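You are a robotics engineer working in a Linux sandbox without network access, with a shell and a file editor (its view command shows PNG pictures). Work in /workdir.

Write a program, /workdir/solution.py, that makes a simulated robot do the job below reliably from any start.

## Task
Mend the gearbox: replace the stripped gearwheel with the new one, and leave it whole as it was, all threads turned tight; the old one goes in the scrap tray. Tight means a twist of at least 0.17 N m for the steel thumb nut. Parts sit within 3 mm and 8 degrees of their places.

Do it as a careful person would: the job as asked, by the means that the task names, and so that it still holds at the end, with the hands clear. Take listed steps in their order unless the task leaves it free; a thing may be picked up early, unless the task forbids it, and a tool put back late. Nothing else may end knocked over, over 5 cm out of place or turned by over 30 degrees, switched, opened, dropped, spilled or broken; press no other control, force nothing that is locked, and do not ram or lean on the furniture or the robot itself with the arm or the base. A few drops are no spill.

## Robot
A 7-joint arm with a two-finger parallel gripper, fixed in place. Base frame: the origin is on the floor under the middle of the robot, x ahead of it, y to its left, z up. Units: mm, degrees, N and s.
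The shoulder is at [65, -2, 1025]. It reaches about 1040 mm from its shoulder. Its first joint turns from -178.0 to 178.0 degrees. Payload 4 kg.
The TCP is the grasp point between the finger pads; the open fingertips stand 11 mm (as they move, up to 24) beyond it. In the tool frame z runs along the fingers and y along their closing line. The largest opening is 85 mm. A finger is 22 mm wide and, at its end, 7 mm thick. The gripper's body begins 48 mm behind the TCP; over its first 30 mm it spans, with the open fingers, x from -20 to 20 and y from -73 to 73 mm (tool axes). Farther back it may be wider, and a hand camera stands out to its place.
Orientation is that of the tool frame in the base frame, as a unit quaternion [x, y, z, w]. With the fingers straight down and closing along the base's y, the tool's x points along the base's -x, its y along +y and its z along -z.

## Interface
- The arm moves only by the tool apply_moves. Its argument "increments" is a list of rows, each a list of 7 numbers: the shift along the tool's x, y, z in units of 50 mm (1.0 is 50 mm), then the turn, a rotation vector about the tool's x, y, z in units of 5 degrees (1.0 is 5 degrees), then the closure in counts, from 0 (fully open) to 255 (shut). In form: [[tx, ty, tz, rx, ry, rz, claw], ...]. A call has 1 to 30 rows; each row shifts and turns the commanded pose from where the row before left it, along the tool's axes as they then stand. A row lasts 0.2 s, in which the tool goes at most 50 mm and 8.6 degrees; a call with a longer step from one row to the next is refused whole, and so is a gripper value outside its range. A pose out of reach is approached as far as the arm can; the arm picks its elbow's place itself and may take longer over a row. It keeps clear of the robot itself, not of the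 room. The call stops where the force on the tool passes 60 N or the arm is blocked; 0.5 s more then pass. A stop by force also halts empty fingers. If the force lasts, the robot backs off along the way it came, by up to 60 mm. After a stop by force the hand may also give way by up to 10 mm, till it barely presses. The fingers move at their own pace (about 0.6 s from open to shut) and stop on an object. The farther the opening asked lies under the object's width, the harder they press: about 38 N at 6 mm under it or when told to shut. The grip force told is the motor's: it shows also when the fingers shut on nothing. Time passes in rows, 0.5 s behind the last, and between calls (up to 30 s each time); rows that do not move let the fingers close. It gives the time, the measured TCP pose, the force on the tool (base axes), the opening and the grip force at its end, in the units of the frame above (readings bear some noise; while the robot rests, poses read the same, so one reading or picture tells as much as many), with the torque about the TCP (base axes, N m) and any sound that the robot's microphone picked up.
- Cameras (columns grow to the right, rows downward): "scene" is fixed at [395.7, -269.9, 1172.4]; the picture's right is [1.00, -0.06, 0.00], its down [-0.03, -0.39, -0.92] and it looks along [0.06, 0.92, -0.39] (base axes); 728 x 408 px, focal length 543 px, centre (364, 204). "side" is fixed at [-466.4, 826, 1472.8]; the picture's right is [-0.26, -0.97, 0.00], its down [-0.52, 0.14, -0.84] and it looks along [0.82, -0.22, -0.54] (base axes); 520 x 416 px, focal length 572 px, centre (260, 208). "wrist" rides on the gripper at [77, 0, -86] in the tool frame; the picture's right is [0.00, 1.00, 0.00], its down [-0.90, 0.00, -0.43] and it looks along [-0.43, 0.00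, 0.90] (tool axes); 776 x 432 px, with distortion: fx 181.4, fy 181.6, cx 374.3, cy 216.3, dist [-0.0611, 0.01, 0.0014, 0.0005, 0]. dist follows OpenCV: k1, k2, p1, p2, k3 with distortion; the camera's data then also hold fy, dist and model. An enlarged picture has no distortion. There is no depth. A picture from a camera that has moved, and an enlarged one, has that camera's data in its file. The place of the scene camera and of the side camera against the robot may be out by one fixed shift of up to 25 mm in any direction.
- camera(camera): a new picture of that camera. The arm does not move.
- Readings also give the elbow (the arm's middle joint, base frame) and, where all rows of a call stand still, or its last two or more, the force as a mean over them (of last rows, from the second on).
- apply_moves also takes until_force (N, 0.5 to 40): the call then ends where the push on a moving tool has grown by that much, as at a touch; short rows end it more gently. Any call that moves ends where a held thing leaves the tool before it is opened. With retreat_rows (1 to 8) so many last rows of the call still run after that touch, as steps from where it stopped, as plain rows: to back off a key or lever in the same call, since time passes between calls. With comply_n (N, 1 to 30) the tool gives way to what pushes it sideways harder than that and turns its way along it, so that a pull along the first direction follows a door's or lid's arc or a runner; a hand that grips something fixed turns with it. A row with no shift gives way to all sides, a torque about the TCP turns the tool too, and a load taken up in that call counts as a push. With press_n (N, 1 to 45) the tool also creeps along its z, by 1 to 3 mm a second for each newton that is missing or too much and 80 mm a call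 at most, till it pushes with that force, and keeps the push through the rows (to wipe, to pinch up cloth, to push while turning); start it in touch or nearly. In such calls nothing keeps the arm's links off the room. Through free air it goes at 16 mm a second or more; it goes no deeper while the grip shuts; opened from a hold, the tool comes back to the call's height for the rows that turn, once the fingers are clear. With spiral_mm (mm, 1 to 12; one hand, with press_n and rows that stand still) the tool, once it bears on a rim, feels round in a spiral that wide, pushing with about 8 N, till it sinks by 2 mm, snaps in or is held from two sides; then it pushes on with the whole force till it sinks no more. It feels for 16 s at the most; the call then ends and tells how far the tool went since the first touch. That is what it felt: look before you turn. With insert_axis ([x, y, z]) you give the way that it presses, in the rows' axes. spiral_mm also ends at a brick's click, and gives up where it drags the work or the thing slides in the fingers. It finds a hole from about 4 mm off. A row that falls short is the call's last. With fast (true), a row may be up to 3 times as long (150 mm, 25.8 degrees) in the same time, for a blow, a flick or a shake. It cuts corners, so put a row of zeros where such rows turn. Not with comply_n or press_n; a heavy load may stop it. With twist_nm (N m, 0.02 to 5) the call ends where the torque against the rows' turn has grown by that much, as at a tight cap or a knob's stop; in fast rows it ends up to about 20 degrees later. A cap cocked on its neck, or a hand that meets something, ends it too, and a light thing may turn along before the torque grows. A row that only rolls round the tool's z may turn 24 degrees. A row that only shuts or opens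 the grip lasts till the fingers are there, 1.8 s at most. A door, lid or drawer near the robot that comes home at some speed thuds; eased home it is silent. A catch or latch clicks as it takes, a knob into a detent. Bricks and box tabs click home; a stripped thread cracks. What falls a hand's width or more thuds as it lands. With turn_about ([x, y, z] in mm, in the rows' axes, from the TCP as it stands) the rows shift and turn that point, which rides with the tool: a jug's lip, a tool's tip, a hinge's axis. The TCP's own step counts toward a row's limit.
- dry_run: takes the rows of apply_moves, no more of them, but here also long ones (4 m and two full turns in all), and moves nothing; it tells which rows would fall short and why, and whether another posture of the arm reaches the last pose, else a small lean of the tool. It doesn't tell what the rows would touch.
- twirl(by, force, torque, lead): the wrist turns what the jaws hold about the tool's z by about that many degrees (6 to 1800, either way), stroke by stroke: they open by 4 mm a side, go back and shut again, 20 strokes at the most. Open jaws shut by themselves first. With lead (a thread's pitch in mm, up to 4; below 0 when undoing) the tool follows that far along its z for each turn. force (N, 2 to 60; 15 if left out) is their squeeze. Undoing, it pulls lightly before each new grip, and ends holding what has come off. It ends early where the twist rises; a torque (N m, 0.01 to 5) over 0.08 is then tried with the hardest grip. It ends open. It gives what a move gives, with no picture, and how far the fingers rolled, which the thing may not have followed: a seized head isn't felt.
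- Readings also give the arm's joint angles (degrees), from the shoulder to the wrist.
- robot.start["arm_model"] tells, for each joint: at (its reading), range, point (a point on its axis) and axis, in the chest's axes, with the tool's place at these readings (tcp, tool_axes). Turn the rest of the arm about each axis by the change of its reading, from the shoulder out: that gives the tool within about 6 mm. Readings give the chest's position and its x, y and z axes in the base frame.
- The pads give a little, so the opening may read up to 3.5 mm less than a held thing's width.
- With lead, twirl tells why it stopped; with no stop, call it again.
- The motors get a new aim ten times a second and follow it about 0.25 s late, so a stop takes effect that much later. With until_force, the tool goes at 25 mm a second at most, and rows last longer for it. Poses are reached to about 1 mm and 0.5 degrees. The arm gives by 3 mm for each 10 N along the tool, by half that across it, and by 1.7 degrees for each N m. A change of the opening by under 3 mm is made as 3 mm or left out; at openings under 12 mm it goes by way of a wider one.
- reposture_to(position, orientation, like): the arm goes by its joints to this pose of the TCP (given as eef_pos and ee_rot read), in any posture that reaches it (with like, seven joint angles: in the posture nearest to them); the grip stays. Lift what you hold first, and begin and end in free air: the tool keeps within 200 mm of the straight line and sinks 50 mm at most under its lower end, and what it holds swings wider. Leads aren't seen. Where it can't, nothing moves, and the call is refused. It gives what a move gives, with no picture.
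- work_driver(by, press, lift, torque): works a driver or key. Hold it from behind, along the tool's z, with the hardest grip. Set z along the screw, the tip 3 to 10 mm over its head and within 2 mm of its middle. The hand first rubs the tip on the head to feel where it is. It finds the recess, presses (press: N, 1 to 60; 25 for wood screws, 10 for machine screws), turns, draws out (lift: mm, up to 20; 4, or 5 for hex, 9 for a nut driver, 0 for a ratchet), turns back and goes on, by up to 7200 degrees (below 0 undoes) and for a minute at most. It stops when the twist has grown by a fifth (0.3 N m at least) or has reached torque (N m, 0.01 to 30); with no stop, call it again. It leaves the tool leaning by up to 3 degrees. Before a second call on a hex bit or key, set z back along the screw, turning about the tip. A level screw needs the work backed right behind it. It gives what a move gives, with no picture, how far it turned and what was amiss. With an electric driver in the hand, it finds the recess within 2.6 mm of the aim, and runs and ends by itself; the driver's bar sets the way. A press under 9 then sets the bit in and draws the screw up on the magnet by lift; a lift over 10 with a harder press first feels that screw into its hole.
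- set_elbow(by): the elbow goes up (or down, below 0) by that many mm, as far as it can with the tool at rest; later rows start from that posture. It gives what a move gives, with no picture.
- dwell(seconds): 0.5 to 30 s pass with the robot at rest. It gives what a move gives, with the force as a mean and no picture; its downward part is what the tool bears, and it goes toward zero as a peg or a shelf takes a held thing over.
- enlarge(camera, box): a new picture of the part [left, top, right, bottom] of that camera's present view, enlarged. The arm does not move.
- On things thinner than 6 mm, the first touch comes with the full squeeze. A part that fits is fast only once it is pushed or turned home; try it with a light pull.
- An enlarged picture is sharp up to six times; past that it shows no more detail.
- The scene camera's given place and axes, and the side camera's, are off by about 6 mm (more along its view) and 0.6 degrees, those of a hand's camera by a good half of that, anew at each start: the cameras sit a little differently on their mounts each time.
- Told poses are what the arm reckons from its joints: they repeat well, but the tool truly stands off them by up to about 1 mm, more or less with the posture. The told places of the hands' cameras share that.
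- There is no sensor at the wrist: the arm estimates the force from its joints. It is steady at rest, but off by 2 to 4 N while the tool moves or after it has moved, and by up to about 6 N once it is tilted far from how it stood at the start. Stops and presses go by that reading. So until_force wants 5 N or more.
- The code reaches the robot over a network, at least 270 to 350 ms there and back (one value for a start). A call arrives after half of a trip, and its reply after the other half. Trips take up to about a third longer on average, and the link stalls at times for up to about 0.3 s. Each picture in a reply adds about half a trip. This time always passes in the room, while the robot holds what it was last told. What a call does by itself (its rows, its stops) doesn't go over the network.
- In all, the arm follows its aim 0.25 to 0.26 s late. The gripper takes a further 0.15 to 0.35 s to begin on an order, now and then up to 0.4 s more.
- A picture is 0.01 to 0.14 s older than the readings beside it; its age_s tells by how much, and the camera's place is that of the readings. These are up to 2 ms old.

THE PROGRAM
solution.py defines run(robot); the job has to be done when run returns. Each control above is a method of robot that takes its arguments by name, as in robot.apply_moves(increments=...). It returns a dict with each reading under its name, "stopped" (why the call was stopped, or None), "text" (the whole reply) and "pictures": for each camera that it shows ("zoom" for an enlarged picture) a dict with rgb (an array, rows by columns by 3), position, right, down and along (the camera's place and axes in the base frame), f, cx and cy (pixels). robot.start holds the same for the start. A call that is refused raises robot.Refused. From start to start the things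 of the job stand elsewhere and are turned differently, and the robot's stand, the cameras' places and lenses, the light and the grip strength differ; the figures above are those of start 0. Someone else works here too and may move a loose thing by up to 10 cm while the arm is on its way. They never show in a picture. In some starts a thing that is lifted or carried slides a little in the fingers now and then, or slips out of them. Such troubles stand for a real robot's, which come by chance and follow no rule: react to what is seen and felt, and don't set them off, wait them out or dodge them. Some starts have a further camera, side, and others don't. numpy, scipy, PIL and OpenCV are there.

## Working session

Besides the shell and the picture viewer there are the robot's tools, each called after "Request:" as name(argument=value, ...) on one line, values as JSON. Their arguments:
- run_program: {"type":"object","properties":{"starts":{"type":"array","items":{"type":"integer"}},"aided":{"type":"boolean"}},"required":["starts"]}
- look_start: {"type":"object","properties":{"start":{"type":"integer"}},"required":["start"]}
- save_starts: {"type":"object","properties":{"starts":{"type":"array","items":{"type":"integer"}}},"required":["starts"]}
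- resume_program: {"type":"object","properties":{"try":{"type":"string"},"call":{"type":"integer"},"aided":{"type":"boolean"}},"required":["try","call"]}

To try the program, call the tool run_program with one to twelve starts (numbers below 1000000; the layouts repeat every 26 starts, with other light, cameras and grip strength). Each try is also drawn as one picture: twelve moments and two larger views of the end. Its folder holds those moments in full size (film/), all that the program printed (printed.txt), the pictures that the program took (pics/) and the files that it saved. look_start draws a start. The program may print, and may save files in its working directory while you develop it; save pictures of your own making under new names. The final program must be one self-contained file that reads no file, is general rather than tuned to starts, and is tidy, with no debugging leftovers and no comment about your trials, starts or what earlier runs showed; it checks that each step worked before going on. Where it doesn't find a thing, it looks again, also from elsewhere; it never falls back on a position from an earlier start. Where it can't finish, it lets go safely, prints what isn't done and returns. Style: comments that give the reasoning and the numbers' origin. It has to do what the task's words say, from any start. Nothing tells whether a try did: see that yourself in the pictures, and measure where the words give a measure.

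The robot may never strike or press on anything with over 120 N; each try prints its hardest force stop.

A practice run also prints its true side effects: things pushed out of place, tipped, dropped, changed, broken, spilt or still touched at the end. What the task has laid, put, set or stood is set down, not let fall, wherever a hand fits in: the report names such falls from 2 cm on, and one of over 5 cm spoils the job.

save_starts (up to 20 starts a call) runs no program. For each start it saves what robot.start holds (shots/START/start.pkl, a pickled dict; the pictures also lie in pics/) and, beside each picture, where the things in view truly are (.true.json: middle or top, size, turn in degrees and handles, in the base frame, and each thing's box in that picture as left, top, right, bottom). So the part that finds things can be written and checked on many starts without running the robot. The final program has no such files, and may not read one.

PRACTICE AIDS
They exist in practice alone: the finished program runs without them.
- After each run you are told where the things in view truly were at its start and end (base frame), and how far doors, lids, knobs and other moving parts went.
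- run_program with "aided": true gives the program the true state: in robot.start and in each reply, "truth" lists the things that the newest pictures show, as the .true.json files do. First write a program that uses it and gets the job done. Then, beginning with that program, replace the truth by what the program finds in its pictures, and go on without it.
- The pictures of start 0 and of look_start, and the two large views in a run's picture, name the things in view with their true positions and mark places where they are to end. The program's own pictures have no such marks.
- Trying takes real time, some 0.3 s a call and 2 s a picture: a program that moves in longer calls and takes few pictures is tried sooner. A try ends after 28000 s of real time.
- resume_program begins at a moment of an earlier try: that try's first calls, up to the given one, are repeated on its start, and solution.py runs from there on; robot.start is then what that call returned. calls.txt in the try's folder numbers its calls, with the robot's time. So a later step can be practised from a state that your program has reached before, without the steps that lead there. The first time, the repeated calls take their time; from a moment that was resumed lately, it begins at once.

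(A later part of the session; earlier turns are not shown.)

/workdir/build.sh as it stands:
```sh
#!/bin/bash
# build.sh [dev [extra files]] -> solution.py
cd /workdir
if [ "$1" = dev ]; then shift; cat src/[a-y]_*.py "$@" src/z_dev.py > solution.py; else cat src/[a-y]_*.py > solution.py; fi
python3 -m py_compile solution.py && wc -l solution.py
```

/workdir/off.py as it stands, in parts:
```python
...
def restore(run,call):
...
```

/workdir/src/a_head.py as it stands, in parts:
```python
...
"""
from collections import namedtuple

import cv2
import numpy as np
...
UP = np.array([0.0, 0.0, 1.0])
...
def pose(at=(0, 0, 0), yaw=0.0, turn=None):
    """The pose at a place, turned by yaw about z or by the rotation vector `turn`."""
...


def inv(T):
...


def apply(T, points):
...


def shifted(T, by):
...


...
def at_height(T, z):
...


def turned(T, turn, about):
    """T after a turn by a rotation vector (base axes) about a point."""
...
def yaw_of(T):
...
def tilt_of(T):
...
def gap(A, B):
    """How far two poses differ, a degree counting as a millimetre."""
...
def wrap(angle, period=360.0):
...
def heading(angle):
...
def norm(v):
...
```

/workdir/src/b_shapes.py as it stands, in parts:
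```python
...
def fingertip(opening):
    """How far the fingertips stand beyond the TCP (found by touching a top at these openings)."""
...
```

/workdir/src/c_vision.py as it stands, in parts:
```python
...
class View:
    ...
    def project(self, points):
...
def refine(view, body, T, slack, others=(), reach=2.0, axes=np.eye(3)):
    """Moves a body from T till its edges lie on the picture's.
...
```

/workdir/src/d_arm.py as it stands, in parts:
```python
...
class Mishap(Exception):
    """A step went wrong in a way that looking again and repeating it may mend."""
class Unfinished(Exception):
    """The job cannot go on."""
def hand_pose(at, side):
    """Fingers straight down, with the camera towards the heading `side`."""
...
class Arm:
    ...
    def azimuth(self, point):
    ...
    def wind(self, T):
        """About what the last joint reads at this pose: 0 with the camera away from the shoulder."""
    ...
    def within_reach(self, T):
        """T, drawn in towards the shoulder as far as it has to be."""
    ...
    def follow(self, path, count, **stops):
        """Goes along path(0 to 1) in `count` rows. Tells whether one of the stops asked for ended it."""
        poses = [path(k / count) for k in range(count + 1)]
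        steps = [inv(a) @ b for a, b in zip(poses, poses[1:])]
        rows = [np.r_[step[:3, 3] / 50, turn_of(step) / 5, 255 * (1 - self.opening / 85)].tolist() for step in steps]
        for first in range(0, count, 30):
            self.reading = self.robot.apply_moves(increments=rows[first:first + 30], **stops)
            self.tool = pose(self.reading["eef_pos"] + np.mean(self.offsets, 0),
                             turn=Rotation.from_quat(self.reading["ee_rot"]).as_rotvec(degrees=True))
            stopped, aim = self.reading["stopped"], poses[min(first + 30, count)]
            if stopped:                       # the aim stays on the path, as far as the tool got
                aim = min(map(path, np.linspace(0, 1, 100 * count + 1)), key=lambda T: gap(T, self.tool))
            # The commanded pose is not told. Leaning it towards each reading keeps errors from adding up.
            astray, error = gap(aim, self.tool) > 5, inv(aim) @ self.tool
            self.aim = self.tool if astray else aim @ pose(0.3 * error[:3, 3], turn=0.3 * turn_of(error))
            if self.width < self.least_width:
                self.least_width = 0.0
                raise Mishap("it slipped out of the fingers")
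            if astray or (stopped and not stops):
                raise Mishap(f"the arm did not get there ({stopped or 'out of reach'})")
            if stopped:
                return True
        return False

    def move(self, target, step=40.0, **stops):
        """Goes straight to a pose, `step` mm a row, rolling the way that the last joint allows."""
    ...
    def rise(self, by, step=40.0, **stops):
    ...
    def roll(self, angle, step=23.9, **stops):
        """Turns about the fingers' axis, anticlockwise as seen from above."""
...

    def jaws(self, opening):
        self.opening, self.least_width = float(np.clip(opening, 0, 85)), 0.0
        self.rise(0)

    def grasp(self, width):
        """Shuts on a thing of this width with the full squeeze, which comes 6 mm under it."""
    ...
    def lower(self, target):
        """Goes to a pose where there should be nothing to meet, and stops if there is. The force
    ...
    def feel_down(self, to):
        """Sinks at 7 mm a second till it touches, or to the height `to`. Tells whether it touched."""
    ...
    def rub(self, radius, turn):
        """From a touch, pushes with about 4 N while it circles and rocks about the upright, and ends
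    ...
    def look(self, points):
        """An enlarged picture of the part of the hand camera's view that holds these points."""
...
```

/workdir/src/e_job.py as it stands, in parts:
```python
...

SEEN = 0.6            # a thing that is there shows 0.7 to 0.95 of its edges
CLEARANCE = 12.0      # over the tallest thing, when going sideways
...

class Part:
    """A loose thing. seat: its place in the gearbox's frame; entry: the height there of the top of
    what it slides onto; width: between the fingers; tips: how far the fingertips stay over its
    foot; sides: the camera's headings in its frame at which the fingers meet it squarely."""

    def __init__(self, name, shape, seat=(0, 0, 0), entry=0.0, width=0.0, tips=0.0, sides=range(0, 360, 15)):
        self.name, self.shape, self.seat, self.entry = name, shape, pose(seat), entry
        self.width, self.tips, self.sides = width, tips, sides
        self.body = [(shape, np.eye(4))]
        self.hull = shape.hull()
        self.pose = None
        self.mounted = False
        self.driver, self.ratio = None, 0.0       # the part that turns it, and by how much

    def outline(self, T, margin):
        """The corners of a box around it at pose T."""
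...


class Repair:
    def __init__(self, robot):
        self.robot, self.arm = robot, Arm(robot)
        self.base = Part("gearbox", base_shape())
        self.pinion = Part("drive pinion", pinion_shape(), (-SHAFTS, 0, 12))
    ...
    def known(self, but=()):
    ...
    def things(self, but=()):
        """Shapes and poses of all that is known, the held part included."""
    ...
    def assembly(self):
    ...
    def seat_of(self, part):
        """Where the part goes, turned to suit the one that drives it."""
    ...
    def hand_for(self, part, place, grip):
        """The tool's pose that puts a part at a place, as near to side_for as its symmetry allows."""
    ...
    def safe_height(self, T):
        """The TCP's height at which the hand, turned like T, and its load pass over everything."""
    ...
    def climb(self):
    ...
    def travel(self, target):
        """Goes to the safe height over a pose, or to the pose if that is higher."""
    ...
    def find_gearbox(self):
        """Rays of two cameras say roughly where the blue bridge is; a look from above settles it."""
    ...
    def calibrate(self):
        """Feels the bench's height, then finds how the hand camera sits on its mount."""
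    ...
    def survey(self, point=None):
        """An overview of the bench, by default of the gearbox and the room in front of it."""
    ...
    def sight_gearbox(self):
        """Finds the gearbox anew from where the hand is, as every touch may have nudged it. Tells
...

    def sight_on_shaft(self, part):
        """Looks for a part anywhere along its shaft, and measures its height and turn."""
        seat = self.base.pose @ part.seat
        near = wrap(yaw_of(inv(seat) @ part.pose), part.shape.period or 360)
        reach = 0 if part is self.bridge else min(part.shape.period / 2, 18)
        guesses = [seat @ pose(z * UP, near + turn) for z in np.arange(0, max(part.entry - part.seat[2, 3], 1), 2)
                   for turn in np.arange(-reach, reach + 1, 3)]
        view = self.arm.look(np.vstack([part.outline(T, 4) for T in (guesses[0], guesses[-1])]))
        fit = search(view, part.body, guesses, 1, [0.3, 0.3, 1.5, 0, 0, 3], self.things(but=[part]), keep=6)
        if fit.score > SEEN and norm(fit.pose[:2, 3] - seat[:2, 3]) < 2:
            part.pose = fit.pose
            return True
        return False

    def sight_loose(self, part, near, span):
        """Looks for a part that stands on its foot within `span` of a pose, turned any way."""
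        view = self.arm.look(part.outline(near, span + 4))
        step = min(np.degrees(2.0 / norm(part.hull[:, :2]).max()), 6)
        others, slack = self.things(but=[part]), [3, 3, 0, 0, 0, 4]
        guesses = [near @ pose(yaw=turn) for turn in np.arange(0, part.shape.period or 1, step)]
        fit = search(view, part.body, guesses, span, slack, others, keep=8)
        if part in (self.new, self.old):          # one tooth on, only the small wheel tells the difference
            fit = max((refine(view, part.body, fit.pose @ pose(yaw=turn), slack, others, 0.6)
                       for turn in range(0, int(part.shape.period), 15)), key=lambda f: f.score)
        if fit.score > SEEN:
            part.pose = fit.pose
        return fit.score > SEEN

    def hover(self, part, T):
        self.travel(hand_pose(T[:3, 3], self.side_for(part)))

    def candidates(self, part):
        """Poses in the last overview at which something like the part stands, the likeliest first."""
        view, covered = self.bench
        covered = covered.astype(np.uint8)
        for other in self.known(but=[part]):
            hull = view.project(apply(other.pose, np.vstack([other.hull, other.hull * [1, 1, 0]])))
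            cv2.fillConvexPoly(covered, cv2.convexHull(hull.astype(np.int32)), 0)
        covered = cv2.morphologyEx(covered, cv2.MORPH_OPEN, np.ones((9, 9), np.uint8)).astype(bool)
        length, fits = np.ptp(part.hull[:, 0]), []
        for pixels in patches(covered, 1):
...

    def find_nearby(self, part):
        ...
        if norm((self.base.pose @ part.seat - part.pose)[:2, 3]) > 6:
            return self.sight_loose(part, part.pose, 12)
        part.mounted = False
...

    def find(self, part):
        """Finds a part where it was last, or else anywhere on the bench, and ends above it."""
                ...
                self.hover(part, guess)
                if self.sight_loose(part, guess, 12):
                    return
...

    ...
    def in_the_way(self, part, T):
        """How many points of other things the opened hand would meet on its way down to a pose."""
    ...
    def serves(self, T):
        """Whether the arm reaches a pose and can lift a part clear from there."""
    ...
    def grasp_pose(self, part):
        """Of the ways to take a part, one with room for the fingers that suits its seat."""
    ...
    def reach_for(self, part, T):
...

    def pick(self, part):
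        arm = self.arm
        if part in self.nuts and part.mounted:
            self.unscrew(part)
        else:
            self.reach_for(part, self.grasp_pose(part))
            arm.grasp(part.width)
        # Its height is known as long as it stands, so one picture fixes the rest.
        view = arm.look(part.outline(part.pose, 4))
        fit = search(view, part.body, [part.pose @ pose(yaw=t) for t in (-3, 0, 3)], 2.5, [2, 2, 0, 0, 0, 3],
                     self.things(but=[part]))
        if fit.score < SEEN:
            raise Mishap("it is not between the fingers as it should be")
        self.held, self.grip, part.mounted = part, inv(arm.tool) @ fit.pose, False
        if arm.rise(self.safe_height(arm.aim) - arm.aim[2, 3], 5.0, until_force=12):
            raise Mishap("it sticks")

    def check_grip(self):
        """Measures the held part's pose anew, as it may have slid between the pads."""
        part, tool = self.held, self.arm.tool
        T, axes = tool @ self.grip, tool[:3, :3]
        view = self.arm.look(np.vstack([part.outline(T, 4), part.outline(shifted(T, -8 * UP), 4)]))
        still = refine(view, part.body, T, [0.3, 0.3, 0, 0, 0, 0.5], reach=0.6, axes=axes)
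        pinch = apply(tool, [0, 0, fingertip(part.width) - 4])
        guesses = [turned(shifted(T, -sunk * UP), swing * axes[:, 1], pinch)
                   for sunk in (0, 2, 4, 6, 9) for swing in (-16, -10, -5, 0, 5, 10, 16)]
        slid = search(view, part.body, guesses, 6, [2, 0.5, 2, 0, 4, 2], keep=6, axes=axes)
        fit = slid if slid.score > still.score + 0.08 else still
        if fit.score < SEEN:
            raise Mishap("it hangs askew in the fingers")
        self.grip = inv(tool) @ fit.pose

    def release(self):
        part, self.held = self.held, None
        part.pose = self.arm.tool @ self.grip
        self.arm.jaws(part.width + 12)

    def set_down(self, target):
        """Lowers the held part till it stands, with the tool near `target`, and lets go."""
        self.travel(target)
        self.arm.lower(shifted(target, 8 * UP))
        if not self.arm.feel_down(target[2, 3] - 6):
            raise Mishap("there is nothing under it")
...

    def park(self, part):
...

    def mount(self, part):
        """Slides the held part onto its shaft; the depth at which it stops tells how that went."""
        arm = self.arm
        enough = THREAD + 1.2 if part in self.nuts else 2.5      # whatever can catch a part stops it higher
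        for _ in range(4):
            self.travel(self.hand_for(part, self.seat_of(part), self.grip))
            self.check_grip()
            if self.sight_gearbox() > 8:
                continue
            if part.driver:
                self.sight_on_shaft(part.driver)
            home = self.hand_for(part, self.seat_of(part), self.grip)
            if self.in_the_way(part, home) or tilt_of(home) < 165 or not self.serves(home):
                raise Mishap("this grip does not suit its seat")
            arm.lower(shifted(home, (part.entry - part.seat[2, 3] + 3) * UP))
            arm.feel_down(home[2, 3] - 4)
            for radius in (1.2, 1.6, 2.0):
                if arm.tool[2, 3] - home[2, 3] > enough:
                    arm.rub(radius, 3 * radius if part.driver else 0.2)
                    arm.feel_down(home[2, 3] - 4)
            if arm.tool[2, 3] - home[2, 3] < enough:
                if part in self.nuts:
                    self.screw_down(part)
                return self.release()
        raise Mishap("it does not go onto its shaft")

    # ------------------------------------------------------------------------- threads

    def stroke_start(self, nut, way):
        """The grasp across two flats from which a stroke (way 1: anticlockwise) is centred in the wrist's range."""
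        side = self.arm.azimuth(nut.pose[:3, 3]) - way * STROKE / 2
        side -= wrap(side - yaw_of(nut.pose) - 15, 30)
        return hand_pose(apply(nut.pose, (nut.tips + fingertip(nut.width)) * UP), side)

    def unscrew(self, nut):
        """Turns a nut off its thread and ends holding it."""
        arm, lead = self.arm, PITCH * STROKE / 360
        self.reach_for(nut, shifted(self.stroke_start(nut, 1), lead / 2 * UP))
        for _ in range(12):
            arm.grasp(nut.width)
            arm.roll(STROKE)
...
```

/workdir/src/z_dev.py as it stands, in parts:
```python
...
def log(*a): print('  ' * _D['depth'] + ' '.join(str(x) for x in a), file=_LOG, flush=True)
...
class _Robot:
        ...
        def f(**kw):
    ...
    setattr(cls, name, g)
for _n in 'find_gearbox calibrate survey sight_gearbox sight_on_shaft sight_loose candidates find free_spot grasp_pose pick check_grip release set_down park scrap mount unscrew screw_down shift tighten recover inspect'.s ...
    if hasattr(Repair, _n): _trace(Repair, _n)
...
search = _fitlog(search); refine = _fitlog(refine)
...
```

```bash
cd /workdir && cp -r src src_012
python3 - <<'E'
import re
def sub(path, old, new, n=1):
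    s = open(path).read()
    assert s.count(old) >= 1, (path, old[:70])
    assert n is None or s.count(old) == n, (path, old[:70], s.count(old))
    open(path, 'w').write(s.replace(old, new))
def between(path, a, b, new):
    s = open(path).read(); i = s.index(a); j = s.index(b, i) if b else len(s)
    open(path, 'w').write(s[:i] + new + s[j:])
A, J = 'src/d_arm.py', 'src/e_job.py'
sub(A, "astray, error = gap(aim, self.tool) > 5, inv(aim) @ self.tool", "astray, error = gap(aim, self.tool) > 12, inv(aim) @ self.tool    # a touch alone holds it back by 7 mm")
sub(A, '''    def jaws(self, opening):''', '''    def nudge(self):
        """Turns clockwise by 2 degrees, and tells the torque against that."""
        self.roll(-2)
        return self.reading["ft_torque"][2]

    def jaws(self, opening):''')

between(J, "SEEN = 0.6", "class Part:", '''SEEN, SURE = 0.6, 0.75    # a thing that is there shows 0.75 to 0.98 of its edges, a wrong pose mostly under 0.5
CLEARANCE = 12.0          # over the tallest thing, when going sideways
CAUGHT = 3.0              # whatever can catch a part stops it 6 mm or more over its seat
PITCH = 1.0               # of the M6 studs
THREAD = 6.5              # how far a nut rises before it is surely off its thread
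STROKE = 300.0            # a whole number of the nut's flats, and within the last joint's range
TIGHT = 0.17 + 0.11       # the task's twist, and nearly three times the scatter of its measurement


''')
sub(J, '''        self.mounted = False
        self.driver''', '''        self.mounted = False
        self.tight = False
        self.driver''')
sub(J, '''

class Repair:
    def __init__''', '''
    def turns(self, reach=180.0):
        """Turns to try, up to `reach` either way. A step moves the rim by 2 mm at most, and a
        tooth by 1 mm, which is how close a tooth's edges lie."""
        reach = min(reach, self.shape.period / 2)
        step = min(np.degrees(2.0 / norm(self.hull[:, :2]).max()), 1.8)
        return np.linspace(-reach, reach, 2 * int(np.ceil(reach / step)) + 1)


class Repair:
    def __init__''')

between(J, "    def sight_on_shaft", "    def hover", '''    def sight_on_shaft(self, part):
        """Looks for a part on its seat, else anywhere along its shaft, and measures its pose."""
        seat, others = self.base.pose @ part.seat, self.things(but=[part])
        near, top = pose(seat[:3, 3], yaw_of(part.pose)), max(part.entry - part.seat[2, 3], 0)
        view = self.arm.look(np.vstack([part.outline(shifted(near, z * UP), 4) for z in (0, top)]))
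        for heights in ([0], np.arange(0, top + 2, 2)):
            guesses = [near @ pose(z * UP, turn) for z in heights for turn in part.turns(1 if part is self.bridge else 30)]
            fit = search(view, part.body, guesses, 0, [0.3, 0.3, 1.5, 0, 0, 3], others, keep=8)
            if fit.score > SURE:
                break
        if fit.pose[2, 3] - seat[2, 3] < CAUGHT:  # one picture confounds height and place, so use the known height
            fit = refine(view, part.body, at_height(fit.pose, seat[2, 3]), [1, 1, 0, 0, 0, 1], others, 1.0)
        if fit.score > SEEN and norm(fit.pose[:2, 3] - seat[:2, 3]) < 2:
            part.pose = fit.pose
            return True
        return False

    def sight_loose(self, part, near):
        """Looks for a part that stands on its foot within 12 mm of a pose, turned any way."""
        view = self.arm.look(part.outline(near, 16))
        others, slack = self.things(but=[part]), [3, 3, 0, 0, 0, 4]
        fit = search(view, part.body, [near @ pose(yaw=turn) for turn in part.turns()], 12, slack, others, keep=8)
        if part in (self.new, self.old):          # one tooth on, only the small wheel tells the difference
            fit = max((refine(view, part.body, fit.pose @ pose(yaw=turn), slack, others, 0.6)
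                       for turn in range(0, int(part.shape.period), 15)), key=lambda f: f.score)
        if fit.score > SEEN:
            part.pose = fit.pose
        return fit.score > SEEN

''')
sub(J, "self.sight_loose(part, part.pose, 12)", "self.sight_loose(part, part.pose)")
sub(J, "self.sight_loose(part, guess, 12)", "self.sight_loose(part, guess)")
sub(J, '''    def candidates(self, part):
        """Poses in the last overview at which something like the part stands, the likeliest first."""
        view, covered = self.bench
        covered = covered.astype(np.uint8)
        for other in self.known(but=[part]):
            hull = view.project(apply(other.pose, np.vstack([other.hull, other.hull * [1, 1, 0]])))
            cv2.fillConvexPoly(covered, cv2.convexHull(hull.astype(np.int32)), 0)
        covered = cv2.morphologyEx(covered, cv2.MORPH_OPEN, np.ones((9, 9), np.uint8)).astype(bool)
''', '''    def clutter_without(self, parts):
        """The last overview's clutter, less these parts and the slivers that they leave."""
        view, covered = self.bench
        covered = covered.astype(np.uint8)
        for part in parts:
            hull = view.project(apply(part.pose, np.vstack([part.hull, part.hull * [1, 1, 0]])))
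            cv2.fillConvexPoly(covered, cv2.convexHull(hull.astype(np.int32)), 0)
        return cv2.morphologyEx(covered, cv2.MORPH_OPEN, np.ones((9, 9), np.uint8)).astype(bool)

    def candidates(self, part):
        """Poses in the last overview at which something like the part stands, the likeliest first."""
        view, covered = self.bench[0], self.clutter_without(self.known(but=[part]))
''')

between(J, "    def pick(self, part):", "    def release(self):", '''    def pick(self, part):
        arm, mounted = self.arm, part.mounted
        if part in self.nuts and mounted:
            self.unscrew(part)
        else:
            self.reach_for(part, self.grasp_pose(part))
            arm.grasp(part.width)
        # Its height is known as long as it stands, so one picture fixes the rest.
        view = arm.look(part.outline(part.pose, 4))
        fit = search(view, part.body, [part.pose @ pose(yaw=turn) for turn in part.turns(3.5)], 2.5,
                     [2, 2, 0, 0, 0, 3], self.things(but=[part]))
        if fit.score < SEEN:
            raise Mishap("it is not between the fingers as it should be")
        self.held, self.grip, part.mounted = part, inv(arm.tool) @ fit.pose, False
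        self.bench = self.bench[0], self.clutter_without([part])
        start = arm.aim
        if (mounted and self.takes_along()) or arm.rise(self.safe_height(start) - arm.aim[2, 3], 5.0, until_force=12):
            arm.feel_down(start[2, 3] + 0.5)
            self.release()
            raise Mishap("it does not come off by itself")

    def takes_along(self):
        """Lifts the held part by 7 mm and tells whether anything next to it rose too. The gearbox
        is too light for that to show as a force."""
        arm, before = self.arm, self.arm.tool
        arm.rise(7, 2.5)
        view = arm.look(self.held.outline(self.held.pose, 30))
        for other in self.assembly():
            stayed, rose = (refine(view, other.body, shifted(other.pose, share * (arm.tool - before)[:3, 3]),
                                   [1, 1, 0.3, 1, 1, 1], self.things(but=[other]), 1.2) for share in (0, 1))
            if rose.count > 40 and rose.score > max(stayed.score + 0.15, SEEN):
                return True
        return False

    def check_grip(self):
        """Measures the held part's pose anew, as it may have slid, swung or spun between the pads."""
        part, tool = self.held, self.arm.tool
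        view = self.arm.look(np.vstack([part.outline(shifted(tool @ self.grip, -z * UP), 5) for z in (0, 8)]))
        tool = self.arm.tool
        T, axes = tool @ self.grip, tool[:3, :3]
        fit = refine(view, part.body, T, [0.3, 0.3, 0, 0, 0, 0.5], reach=0.6, axes=axes)
        pinch = apply(tool, [0, 0, fingertip(part.width) - 4])
        for swings in ([0], [-16, -10, -5, 5, 10, 16]):
            if fit.score < SURE:
                guesses = [turned(shifted(T, -sunk * UP), swing * axes[:, 1], pinch) @ pose(yaw=spin)
                           for sunk in (0, 2, 4, 6, 9) for swing in swings for spin in part.turns(12)]
                slid = search(view, part.body, guesses, 6, [2, 0.5, 2, 0, 3, 2], keep=10, axes=axes)
                fit = slid if slid.score > fit.score + 0.05 else fit
        if fit.score < SEEN:
            raise Mishap("it hangs askew in the fingers")
        self.grip = inv(tool) @ fit.pose

''')
sub(J, "if not self.arm.feel_down(target[2, 3] - 6):", "if not self.arm.feel_down(target[2, 3] - 14):")
sub(J, "self.arm.lower(shifted(target, 8 * UP))", "self.arm.lower(shifted(target, 10 * UP))")

between(J, "    def mount(self, part):", None, '''    def mount(self, part):
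        """Slides the held part onto its shaft; the depth at which it stops tells how that went."""
        arm = self.arm
        enough = THREAD + 1.2 if part in self.nuts else CAUGHT
        aside = 55 if part is self.bridge else 0                 # right above the gearbox, it would hide it
        for _ in range(4):
            home = self.hand_for(part, self.seat_of(part), self.grip)
            self.travel(shifted(home, -aside * heading(arm.azimuth(home[:3, 3]))))
            self.check_grip()
            if self.sight_gearbox() > 8:
                continue
            if part.driver:
                self.sight_on_shaft(part.driver)
            home = self.hand_for(part, self.seat_of(part), self.grip)
            if self.in_the_way(part, home) or tilt_of(home) < 165 or not self.serves(home):
                raise Mishap("this grip does not suit its seat")
            self.travel(home)
            arm.lower(shifted(home, (part.entry - part.seat[2, 3] + 3) * UP))
            arm.feel_down(home[2, 3] - 4)
            for radius in (1.2, 1.6, 2.0):
                if arm.tool[2, 3] - home[2, 3] > enough:
                    arm.rub(radius, 3 * radius if part.driver else 0.2)
                    arm.feel_down(home[2, 3] - 4)
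            if arm.tool[2, 3] - home[2, 3] < enough:
                break
        else:
            raise Mishap("it does not go onto its shaft")
        if part in self.nuts:
            return self.screw_down(part)
        wound = yaw_of(inv(self.base.pose) @ self.seat_of(part))
        if part is self.crank and abs(wound) > 8:                # meshing has turned the gears: back as they stood
            arm.move(turned(shifted(arm.aim, UP), -wound * UP, self.seat_of(part)[:3, 3]))
        self.release()

    # ------------------------------------------------------------------------- threads

    def wind_back(self, nut, wind):
        """Lets go of a nut and turns the wrist by whole flats to about `wind`. The hand follows
        the nut along its thread by as much as the last stroke has moved it."""
        back = 30 * round((wind - self.arm.wind(self.arm.aim)) / 30)
        self.arm.jaws(nut.width + 8)
        self.arm.rise(-PITCH * back / 360)
        self.arm.roll(back)

    def unscrew(self, nut):
        """Turns a nut off its thread and ends holding it. Within a stroke the arm's give takes up the lead."""
        arm, lead = self.arm, PITCH * STROKE / 360
        side = arm.azimuth(nut.pose[:3, 3]) - STROKE / 2
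        side -= wrap(side - yaw_of(nut.pose) - 15, 30)           # square on two flats
        self.reach_for(nut, hand_pose(apply(nut.pose, (nut.tips + fingertip(nut.width) + lead / 2) * UP), side))
        nut.tight = False
        while True:
            arm.grasp(nut.width)
            arm.roll(STROKE)
            nut.pose = shifted(nut.pose, lead * UP)
            if nut.pose[2, 3] - self.seat_of(nut)[2, 3] > THREAD:
                return
            self.wind_back(nut, -STROKE / 2)

    def screw_down(self, nut):
        """Runs the held nut down from the start of its thread, the last turn slowly, and tightens it."""
        arm, brisk = self.arm, 360 * (THREAD - 1.3) / PITCH
        self.held, nut.pose = None, arm.tool @ self.grip         # from here on it must not be lifted
        arm.rise(-1.2)                                           # about 4 N, for the thread to take
        for _ in range(12):
            room = 30 * round((arm.wind(arm.aim) + STROKE / 2) / 30)
            quick = float(np.clip(brisk, 0, room))
            brisk -= room
            snug = (quick and arm.roll(-quick, twist_nm=0.4)) or (room > quick and arm.roll(quick - room, 4.0, twist_nm=0.3))
            self.wind_back(nut, STROKE / 2)
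            if snug and self.tighten(nut):
                nut.tight = True
                return arm.jaws(nut.width + 12)
            arm.grasp(nut.width)
        raise Mishap("it does not come tight")

    def tighten(self, nut):
        """Grips a snug nut and turns it on till the twist is surely reached; tells whether it was.

        The torque reading has a bias, and scatters by 0.08 N m from move to move. So the mean of
        six steps is compared with that of like steps made with open fingers."""
        idle = np.mean([self.arm.nudge() for _ in range(15)][2:])
        self.arm.grasp(nut.width)
        twists = []
        while len(twists) < 30:                   # the twist grows by about 0.01 N m a degree
            twists.append(self.arm.nudge() - idle)
            if sum(twists[-6:]) / 6 > TIGHT:
                return True
        return False

    # ------------------------------------------------------------------------- the steps

    def recover(self):
        """Leaves the hand empty after a mishap. A part still held is set down first."""
        arm, part = self.arm, self.held
        if part and arm.least_width:
            try:
                return self.park(part)
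            except (Mishap, Unfinished):
                if arm.least_width:
                    arm.feel_down(self.table)
        if part:
            self.release()
            part.pose = pose((*part.pose[:2, 3], self.table), yaw_of(part.pose))
        else:
            arm.jaws(max(arm.opening, arm.width + 12))

    def shift(self, part, put, arrived):
        """Takes a part and puts it somewhere, till a look shows that it has arrived."""
        for _ in range(10):
            try:
                self.find(part)
                if arrived(part):
                    return
                self.pick(part)
                put(part)
            except Mishap as mishap:
                print(f"{part.name}: {mishap}; trying again")
                self.recover()
        raise Unfinished(f"the {part.name} could not be put in its place")

    def on_bench(self, part):
        return not part.mounted

    def in_tray(self, part):
        if part.mounted:
            return False
        self.find(self.tray)
        return (np.abs(apply(inv(self.tray.pose) @ part.pose, part.hull)[:, :2]) < [63, 53]).all()

    def seated(self, part):
        return (part.mounted and part.pose[2, 3] - self.seat_of(part)[2, 3] < CAUGHT
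                and (part.tight or part not in self.nuts))

    def prepare(self):
        self.find_gearbox()
        self.calibrate()
        self.find(self.tray)
        self.find(self.new)

    def take_off(self, part):
        self.survey()
        self.shift(part, self.park, self.on_bench)

    def steps(self):
        """The job as a list of (words, action)."""
        discard = partial(self.shift, self.old, self.scrap, self.in_tray)
        return [("find the gearbox, the tray and the new gearwheel", self.prepare),
                *((f"take off the {part.name}", partial(self.take_off, part)) for part in self.covers),
                ("lay the stripped gearwheel in the tray", discard),
                *((f"fit the {part.name}", partial(self.shift, part, self.mount, self.seated))
                  for part in [self.new, *self.covers[::-1]]),
                ("see that the stripped gearwheel is still in the tray", discard)]

    def stand_clear(self):
        self.recover()
        if self.table is not None:
            self.climb()
            self.arm.move(self.arm.within_reach(at_height(self.arm.aim, self.table + 260)))


def run(robot):
    job = Repair(robot)
    steps = job.steps()
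    troubles = (Mishap, Unfinished, robot.Refused)
    try:
        while steps:
            steps[0][1]()
            steps.pop(0)
        print("The gearbox is mended.")
    except troubles as trouble:
        print(f"Stopped: {trouble}. Not done: {'; '.join(words for words, _ in steps)}.")
    try:
        job.stand_clear()
    except troubles as trouble:
        print(f"The hand may not be clear: {trouble}.")
''')
sub('src/a_head.py', "from collections import namedtuple\n", "from collections import namedtuple\nfrom functools import partial\n")
sub('src/z_dev.py', "shift tighten recover inspect'", "shift tighten recover takes_along stand_clear'")
E
cat > edit.py <<'E'
def sub(path, old, new, n=1):
    s = open(path).read()
    assert s.count(old) >= 1, (path, old[:70])
    assert n is None or s.count(old) == n, (path, old[:70], s.count(old))
    open(path, 'w').write(s.replace(old, new))
def between(path, a, b, new):
    s = open(path).read(); i = s.index(a); j = s.index(b, i) if b else len(s)
    open(path, 'w').write(s[:i] + new + s[j:])
H,S,V,A,J,Z = ['src/'+f+'.py' for f in 'a_head b_shapes c_vision d_arm e_job z_dev'.split()]
E
cat > x_probe.py <<'E'

# experiment: go on tightening after the job
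def _probe(self):
    arm, nut = self.arm, self.nuts[1]
    self.find(nut)
    side = arm.azimuth(nut.pose[:3, 3]) + 150; side -= wrap(side - yaw_of(nut.pose) - 15, 30)
    self.reach_for(nut, hand_pose(apply(nut.pose, 27 * UP), side))
    idle = np.mean([arm.nudge() for _ in range(15)][2:]); arm.grasp(nut.width); o = []; b = yaw_of(self.base.pose)
    for _ in range(6):
        m = np.mean([arm.nudge() for _ in range(6)]) - idle; self.sight_gearbox()
        o.append(f"{m:.2f}/{yaw_of(self.base.pose) - b:.1f}")
        if abs(yaw_of(self.base.pose) - b) > 4: break
    log('PROBE', *o)
_steps = Repair.steps
Repair.steps = lambda self: _steps(self) + [('probe', partial(_probe, self))]
E
./build.sh dev x_probe.py; cat sim_smoke.py | head -60
```

```text
1441 solution.py
# crude stand-in robot: catches Python errors in the Arm class without robot time
exec(open('/workdir/off.py').read())
class Fake:
    start=R.start
    def __init__(s): s.T=Arm(R).tool
    def apply_moves(s,increments,**k):
        for r in increments: s.T=s.T@pose(np.array(r[:3])*50,turn=np.array(r[3:6])*5); assert norm(np.array(r[3:5]))*5<8.6
        return dict(eef_pos=list(s.T[:3,3]),ee_rot=list(Rotation.from_matrix(s.T[:3,:3]).as_quat()),stopped='x' if k else None,gripper_width=85*(1-r[6]/255))
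a=Arm(Fake()); a.move(hand_pose((400,400,900),0)); a.rub(1.2,3); t=time.time(); a.feel_down(860); print(time.time()-t); a.roll(100); a.jaws(20); print(a.aim)
```

```bash
cd /workdir && cat > t6.py <<'E'
# replays sight_on_shaft / sight_loose / check_grip on recorded pictures
exec(open('/workdir/off.py').read())
import re
def calls(run, fn):
    out=[]; want=None
    for l in open(f'runs/{run}/log.txt'):
        s=l.strip()
        if s.startswith('> '+fn): want=s[len(fn)+3:].split(' [')[0].strip()
        elif want is not None and re.match(r'#\d+ picture',s): out.append((int(s.split()[0][1:]),want)); want=None
    return out
_s,_r=search,refine; last=[None]
def search(*a,**k): last[0]=_s(*a,**k); return last[0]
def refine(*a,**k): last[0]=_r(*a,**k); return last[0]
def one(run):
    o=[]
    for c,name in calls(run,'sight_on_shaft'):
        j,v,m=restore(run,c); p=[p for p in j.parts if p.name==name][0]; t=time.time(); ok=j.sight_on_shaft(p); B=inv(j.base.pose@p.seat)@last[0].pose
        o.append(f"{name[:4]}{'' if ok else '!!'} {last[0].score:.2f} {B[0,3]:.1f},{B[1,3]:.1f},{B[2,3]:.0f} y{yaw_of(B):.0f} {time.time()-t:.0f}s")
    g=[]
    for c,_ in calls(run,'check_grip'):
        j,v,m=restore(run,c); g0=j.grip; t=time.time()
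        try: j.check_grip(); D=inv(g0)@j.grip; g.append(f"{j.held.name[:4]} {norm(D[:3,3]):.1f} y{yaw_of(D):.1f} t{tilt_of(D):.1f} {time.time()-t:.0f}s")
        except Mishap: g.append(f'{c} FAIL')
    return run+': '+' | '.join(o)+'\n   grips: '+' | '.join(g)
if __name__=='__main__':
    from multiprocessing import Pool
    for r in Pool(4).map(one,sys.argv[1:]): print(r)
E
nproc; OMP_NUM_THREADS=1 python3 t6.py 012_start0 012_start6 012_start9 012_start3
```

```text
2
012_start0: cran 0.89 0.4,0.0,0 y-1 1s | thum 0.92 0.1,0.1,0 y-0 0s | thum 0.95 -0.2,-0.1,0 y0 0s | brid 0.88 0.0,0.0,0 y0 1s | spac 1.00 -0.2,-0.0,0 y-0 0s | outp 0.88 0.2,0.1,0 y-0 1s | stri 0.84 -0.2,0.0,0 y0 1s | driv 0.98 -0.2,-0.1,0 y0 1s | new  0.85 -0.2,0.3,0 y180 1s | new  0.82 -0.3,0.2,0 y-0 1s | outp 0.86 -0.1,0.3,0 y30 1s | spac 0.99 -0.2,0.2,0 y2 0s | brid 0.89 0.4,0.5,0 y0 1s | thum 0.92 -0.1,-0.1,0 y-75 0s | thum 0.91 0.1,-0.0,0 y-99 0s | driv 0.79 0.0,-0.0,0 y-23 1s | cran 0.91 -0.2,0.2,0 y4 1s | thum 0.89 -0.2,-0.1,0 y14 0s
   grips: new  0.0 y-0.0 t0.0 0s | outp 0.0 y-0.0 t0.0 0s | spac 0.0 y0.0 t0.0 0s | brid 0.1 y0.0 t0.0 0s | thum 0.0 y0.1 t0.0 0s | thum 0.1 y-0.1 t0.0 0s | cran 0.0 y0.0 t0.0 0s
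012_start6: cran 0.90 0.2,-0.2,0 y-1 1s | thum 0.90 -0.0,-0.1,0 y-1 0s | thum 0.97 0.0,-0.1,0 y0 0s | brid 0.89 0.2,0.1,0 y0 1s | spac 0.99 -0.2,-0.0,0 y-0 0s | outp 0.87 0.0,-0.3,0 y-1 0s | stri 0.80 -0.0,0.2,0 y-0 1s | driv 0.95 0.1,0.4,0 y0 1s | new  0.81 -0.6,-0.1,0 y-180 1s | new  0.78 -0.8,0.1,0 y0 1s | outp 0.85 -0.1,-0.3,0 y60 1s | new  0.80 -0.7,0.1,0 y0 1s | outp 0.87 0.1,-0.4,0 y-1 1s | spac 1.00 -0.4,0.2,0 y0 0s | brid 0.92 -0.3,0.2,0 y-0 1s | thum 0.92 -0.3,0.3,0 y17 0s | thum 0.90 -0.1,1.0,0 y23 0s | driv!! 0.44 -0.1,0.1,0 y26 1s | cran 0.88 -0.2,0.5,0 y9 1s | thum 0.85 -0.4,0.3,0 y-13 0s
   grips: new  0.0 y-0.0 t0.0 0s | outp 0.8 y-5.5 t0.3 0s | outp 0.1 y-0.1 t0.0 0s | outp 0.0 y0.0 t0.0 0s | spac 0.1 y-0.0 t0.0 0s | brid 0.2 y0.0 t0.0 0s | brid 0.2 y0.1 t0.0 0s | brid 3.6 y-0.3 t0.0 1s | thum 0.0 y0.1 t0.0 0s | thum 0.0 y-0.1 t0.0 0s | cran 0.3 y0.9 t0.8 1s
012_start9: cran 0.88 0.4,-0.1,0 y-0 1s | thum 0.88 -0.1,-0.0,0 y-0 0s | thum 0.96 -0.0,-0.0,0 y-0 0s | brid 0.86 0.2,-0.0,0 y0 1s | spac 0.99 -0.0,-0.0,0 y-0 0s | outp 0.85 0.0,0.1,0 y-0 1s | stri 0.79 -0.0,0.0,0 y-0 1s | driv 0.96 0.1,-0.1,0 y-0 0s | new  0.80 -0.1,0.3,0 y-0 1s | new  0.78 -0.1,0.4,0 y-0 1s | outp 0.84 0.3,-0.4,0 y15 1s | new  0.79 -0.2,0.3,0 y-0 1s | outp 0.83 -0.4,0.7,0 y-0 0s | spac 0.99 -0.4,0.1,0 y-3 0s | brid 0.88 0.2,0.6,0 y0 1s | thum 0.97 -0.4,0.0,0 y-120 0s | thum 0.89 0.0,0.9,0 y-17 0s | driv 0.85 0.1,0.6,0 y9 1s | cran 0.89 0.1,0.8,0 y-6 1s | thum 0.93 -0.3,0.4,0 y-0 0s
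   grips: new  0.0 y0.0 t0.0 0s | outp 5.7 y0.0 t0.1 1s | outp 0.0 y-0.0 t0.0 0s | spac 0.0 y-0.0 t0.0 0s | brid 0.1 y0.0 t0.0 0s | thum 0.0 y-0.1 t0.0 0s | thum 0.0 y-0.0 t0.0 0s | cran 0.0 y-0.0 t0.0 0s
012_start3: cran 0.89 0.3,0.1,0 y-0 1s | thum 0.88 0.1,0.1,0 y-0 0s | thum 0.96 -0.1,-0.1,0 y-0 0s | brid 0.90 0.1,0.0,0 y0 1s | spac 1.00 -0.6,-0.1,0 y-0 0s | outp 0.88 0.1,0.2,0 y1 1s | stri 0.84 -0.8,-0.1,0 y0 1s | driv 0.97 0.3,-0.1,0 y-0 1s | new  0.83 -0.3,0.2,0 y0 1s | new  0.82 -0.5,0.1,0 y-0 1s | outp 0.88 -0.3,0.2,0 y30 1s | spac 0.99 -0.0,0.2,0 y0 0s | brid 0.88 -0.1,0.1,0 y-180 1s | thum 0.95 -0.1,0.0,0 y-95 0s | thum 0.89 0.0,-0.0,0 y4 0s | driv 0.96 0.7,-0.0,0 y-10 1s | cran 0.91 0.4,-0.1,0 y-8 1s | thum 0.90 -0.2,-0.1,0 y-4 0s
   grips: new  0.0 y0.0 t0.0 0s | outp 0.1 y-0.1 t0.0 0s | spac 0.0 y-0.0 t0.0 0s | brid 0.1 y-0.0 t0.0 0s | thum 0.0 y0.0 t0.0 0s | thum 0.0 y-0.1 t0.0 0s | cran 0.0 y0.0 t0.0 0s
```

```bash
cd /workdir && awk '/> mount bridge/{n++} n==3' runs/012_start6/log.txt | head -9 | sed -E 's/ +/ /g' | cut -c1-150; grep -B12 "> mount bridge" runs/012_start6/log.txt | grep "< grip" | tail -1
python3 - <<'E'
exec(open('edit.py').read())
sub(J, "aside = 55 if part is self.bridge else 0                 # right above the gearbox, it would hide it", "aside = 55 if part in (self.bridge, self.crank) else 0   # from right above, these hide their seats")
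E
./build.sh dev x_probe.py
```

```text
 > mount bridge [rt 1192]
 #397 t903.7 n7 d[-191.8 78.54 1.16] r0.1 pos [456.8, 469.9, 840.8] F [-0.7, 0.9, -0.9] Tz 0.1 w 38.1 34.9 j7 63.5 
 > check_grip [rt 1196]
 #398 picture
 TRUE gear bridge (456.0, 471.0, 819.0) -45.0 0 [813.0, 825.0]
 = refine 0.38 n481 [455.9 470.79 816.24] y-44.87 t0.1 box[-0.11 -0.31 75.98] y0.4 cpu0.0
 = search 0.87 n471 [456.2 470.24 812.55] y-45.40 t0.1 box[ 0.49 -0.48 72.3 ] y-0.2 cpu0.5
 < grip [ 0.06 0.2 28.29] axis [ -0.36 -0.05 -57.3 ] yaw -179.99
 > sight_gearbox [rt 1198]
  < grip [ 0.55  0.25 24.61] axis [ -0.3   -0.06 -57.3 ] yaw 179.74
1441 solution.py
```

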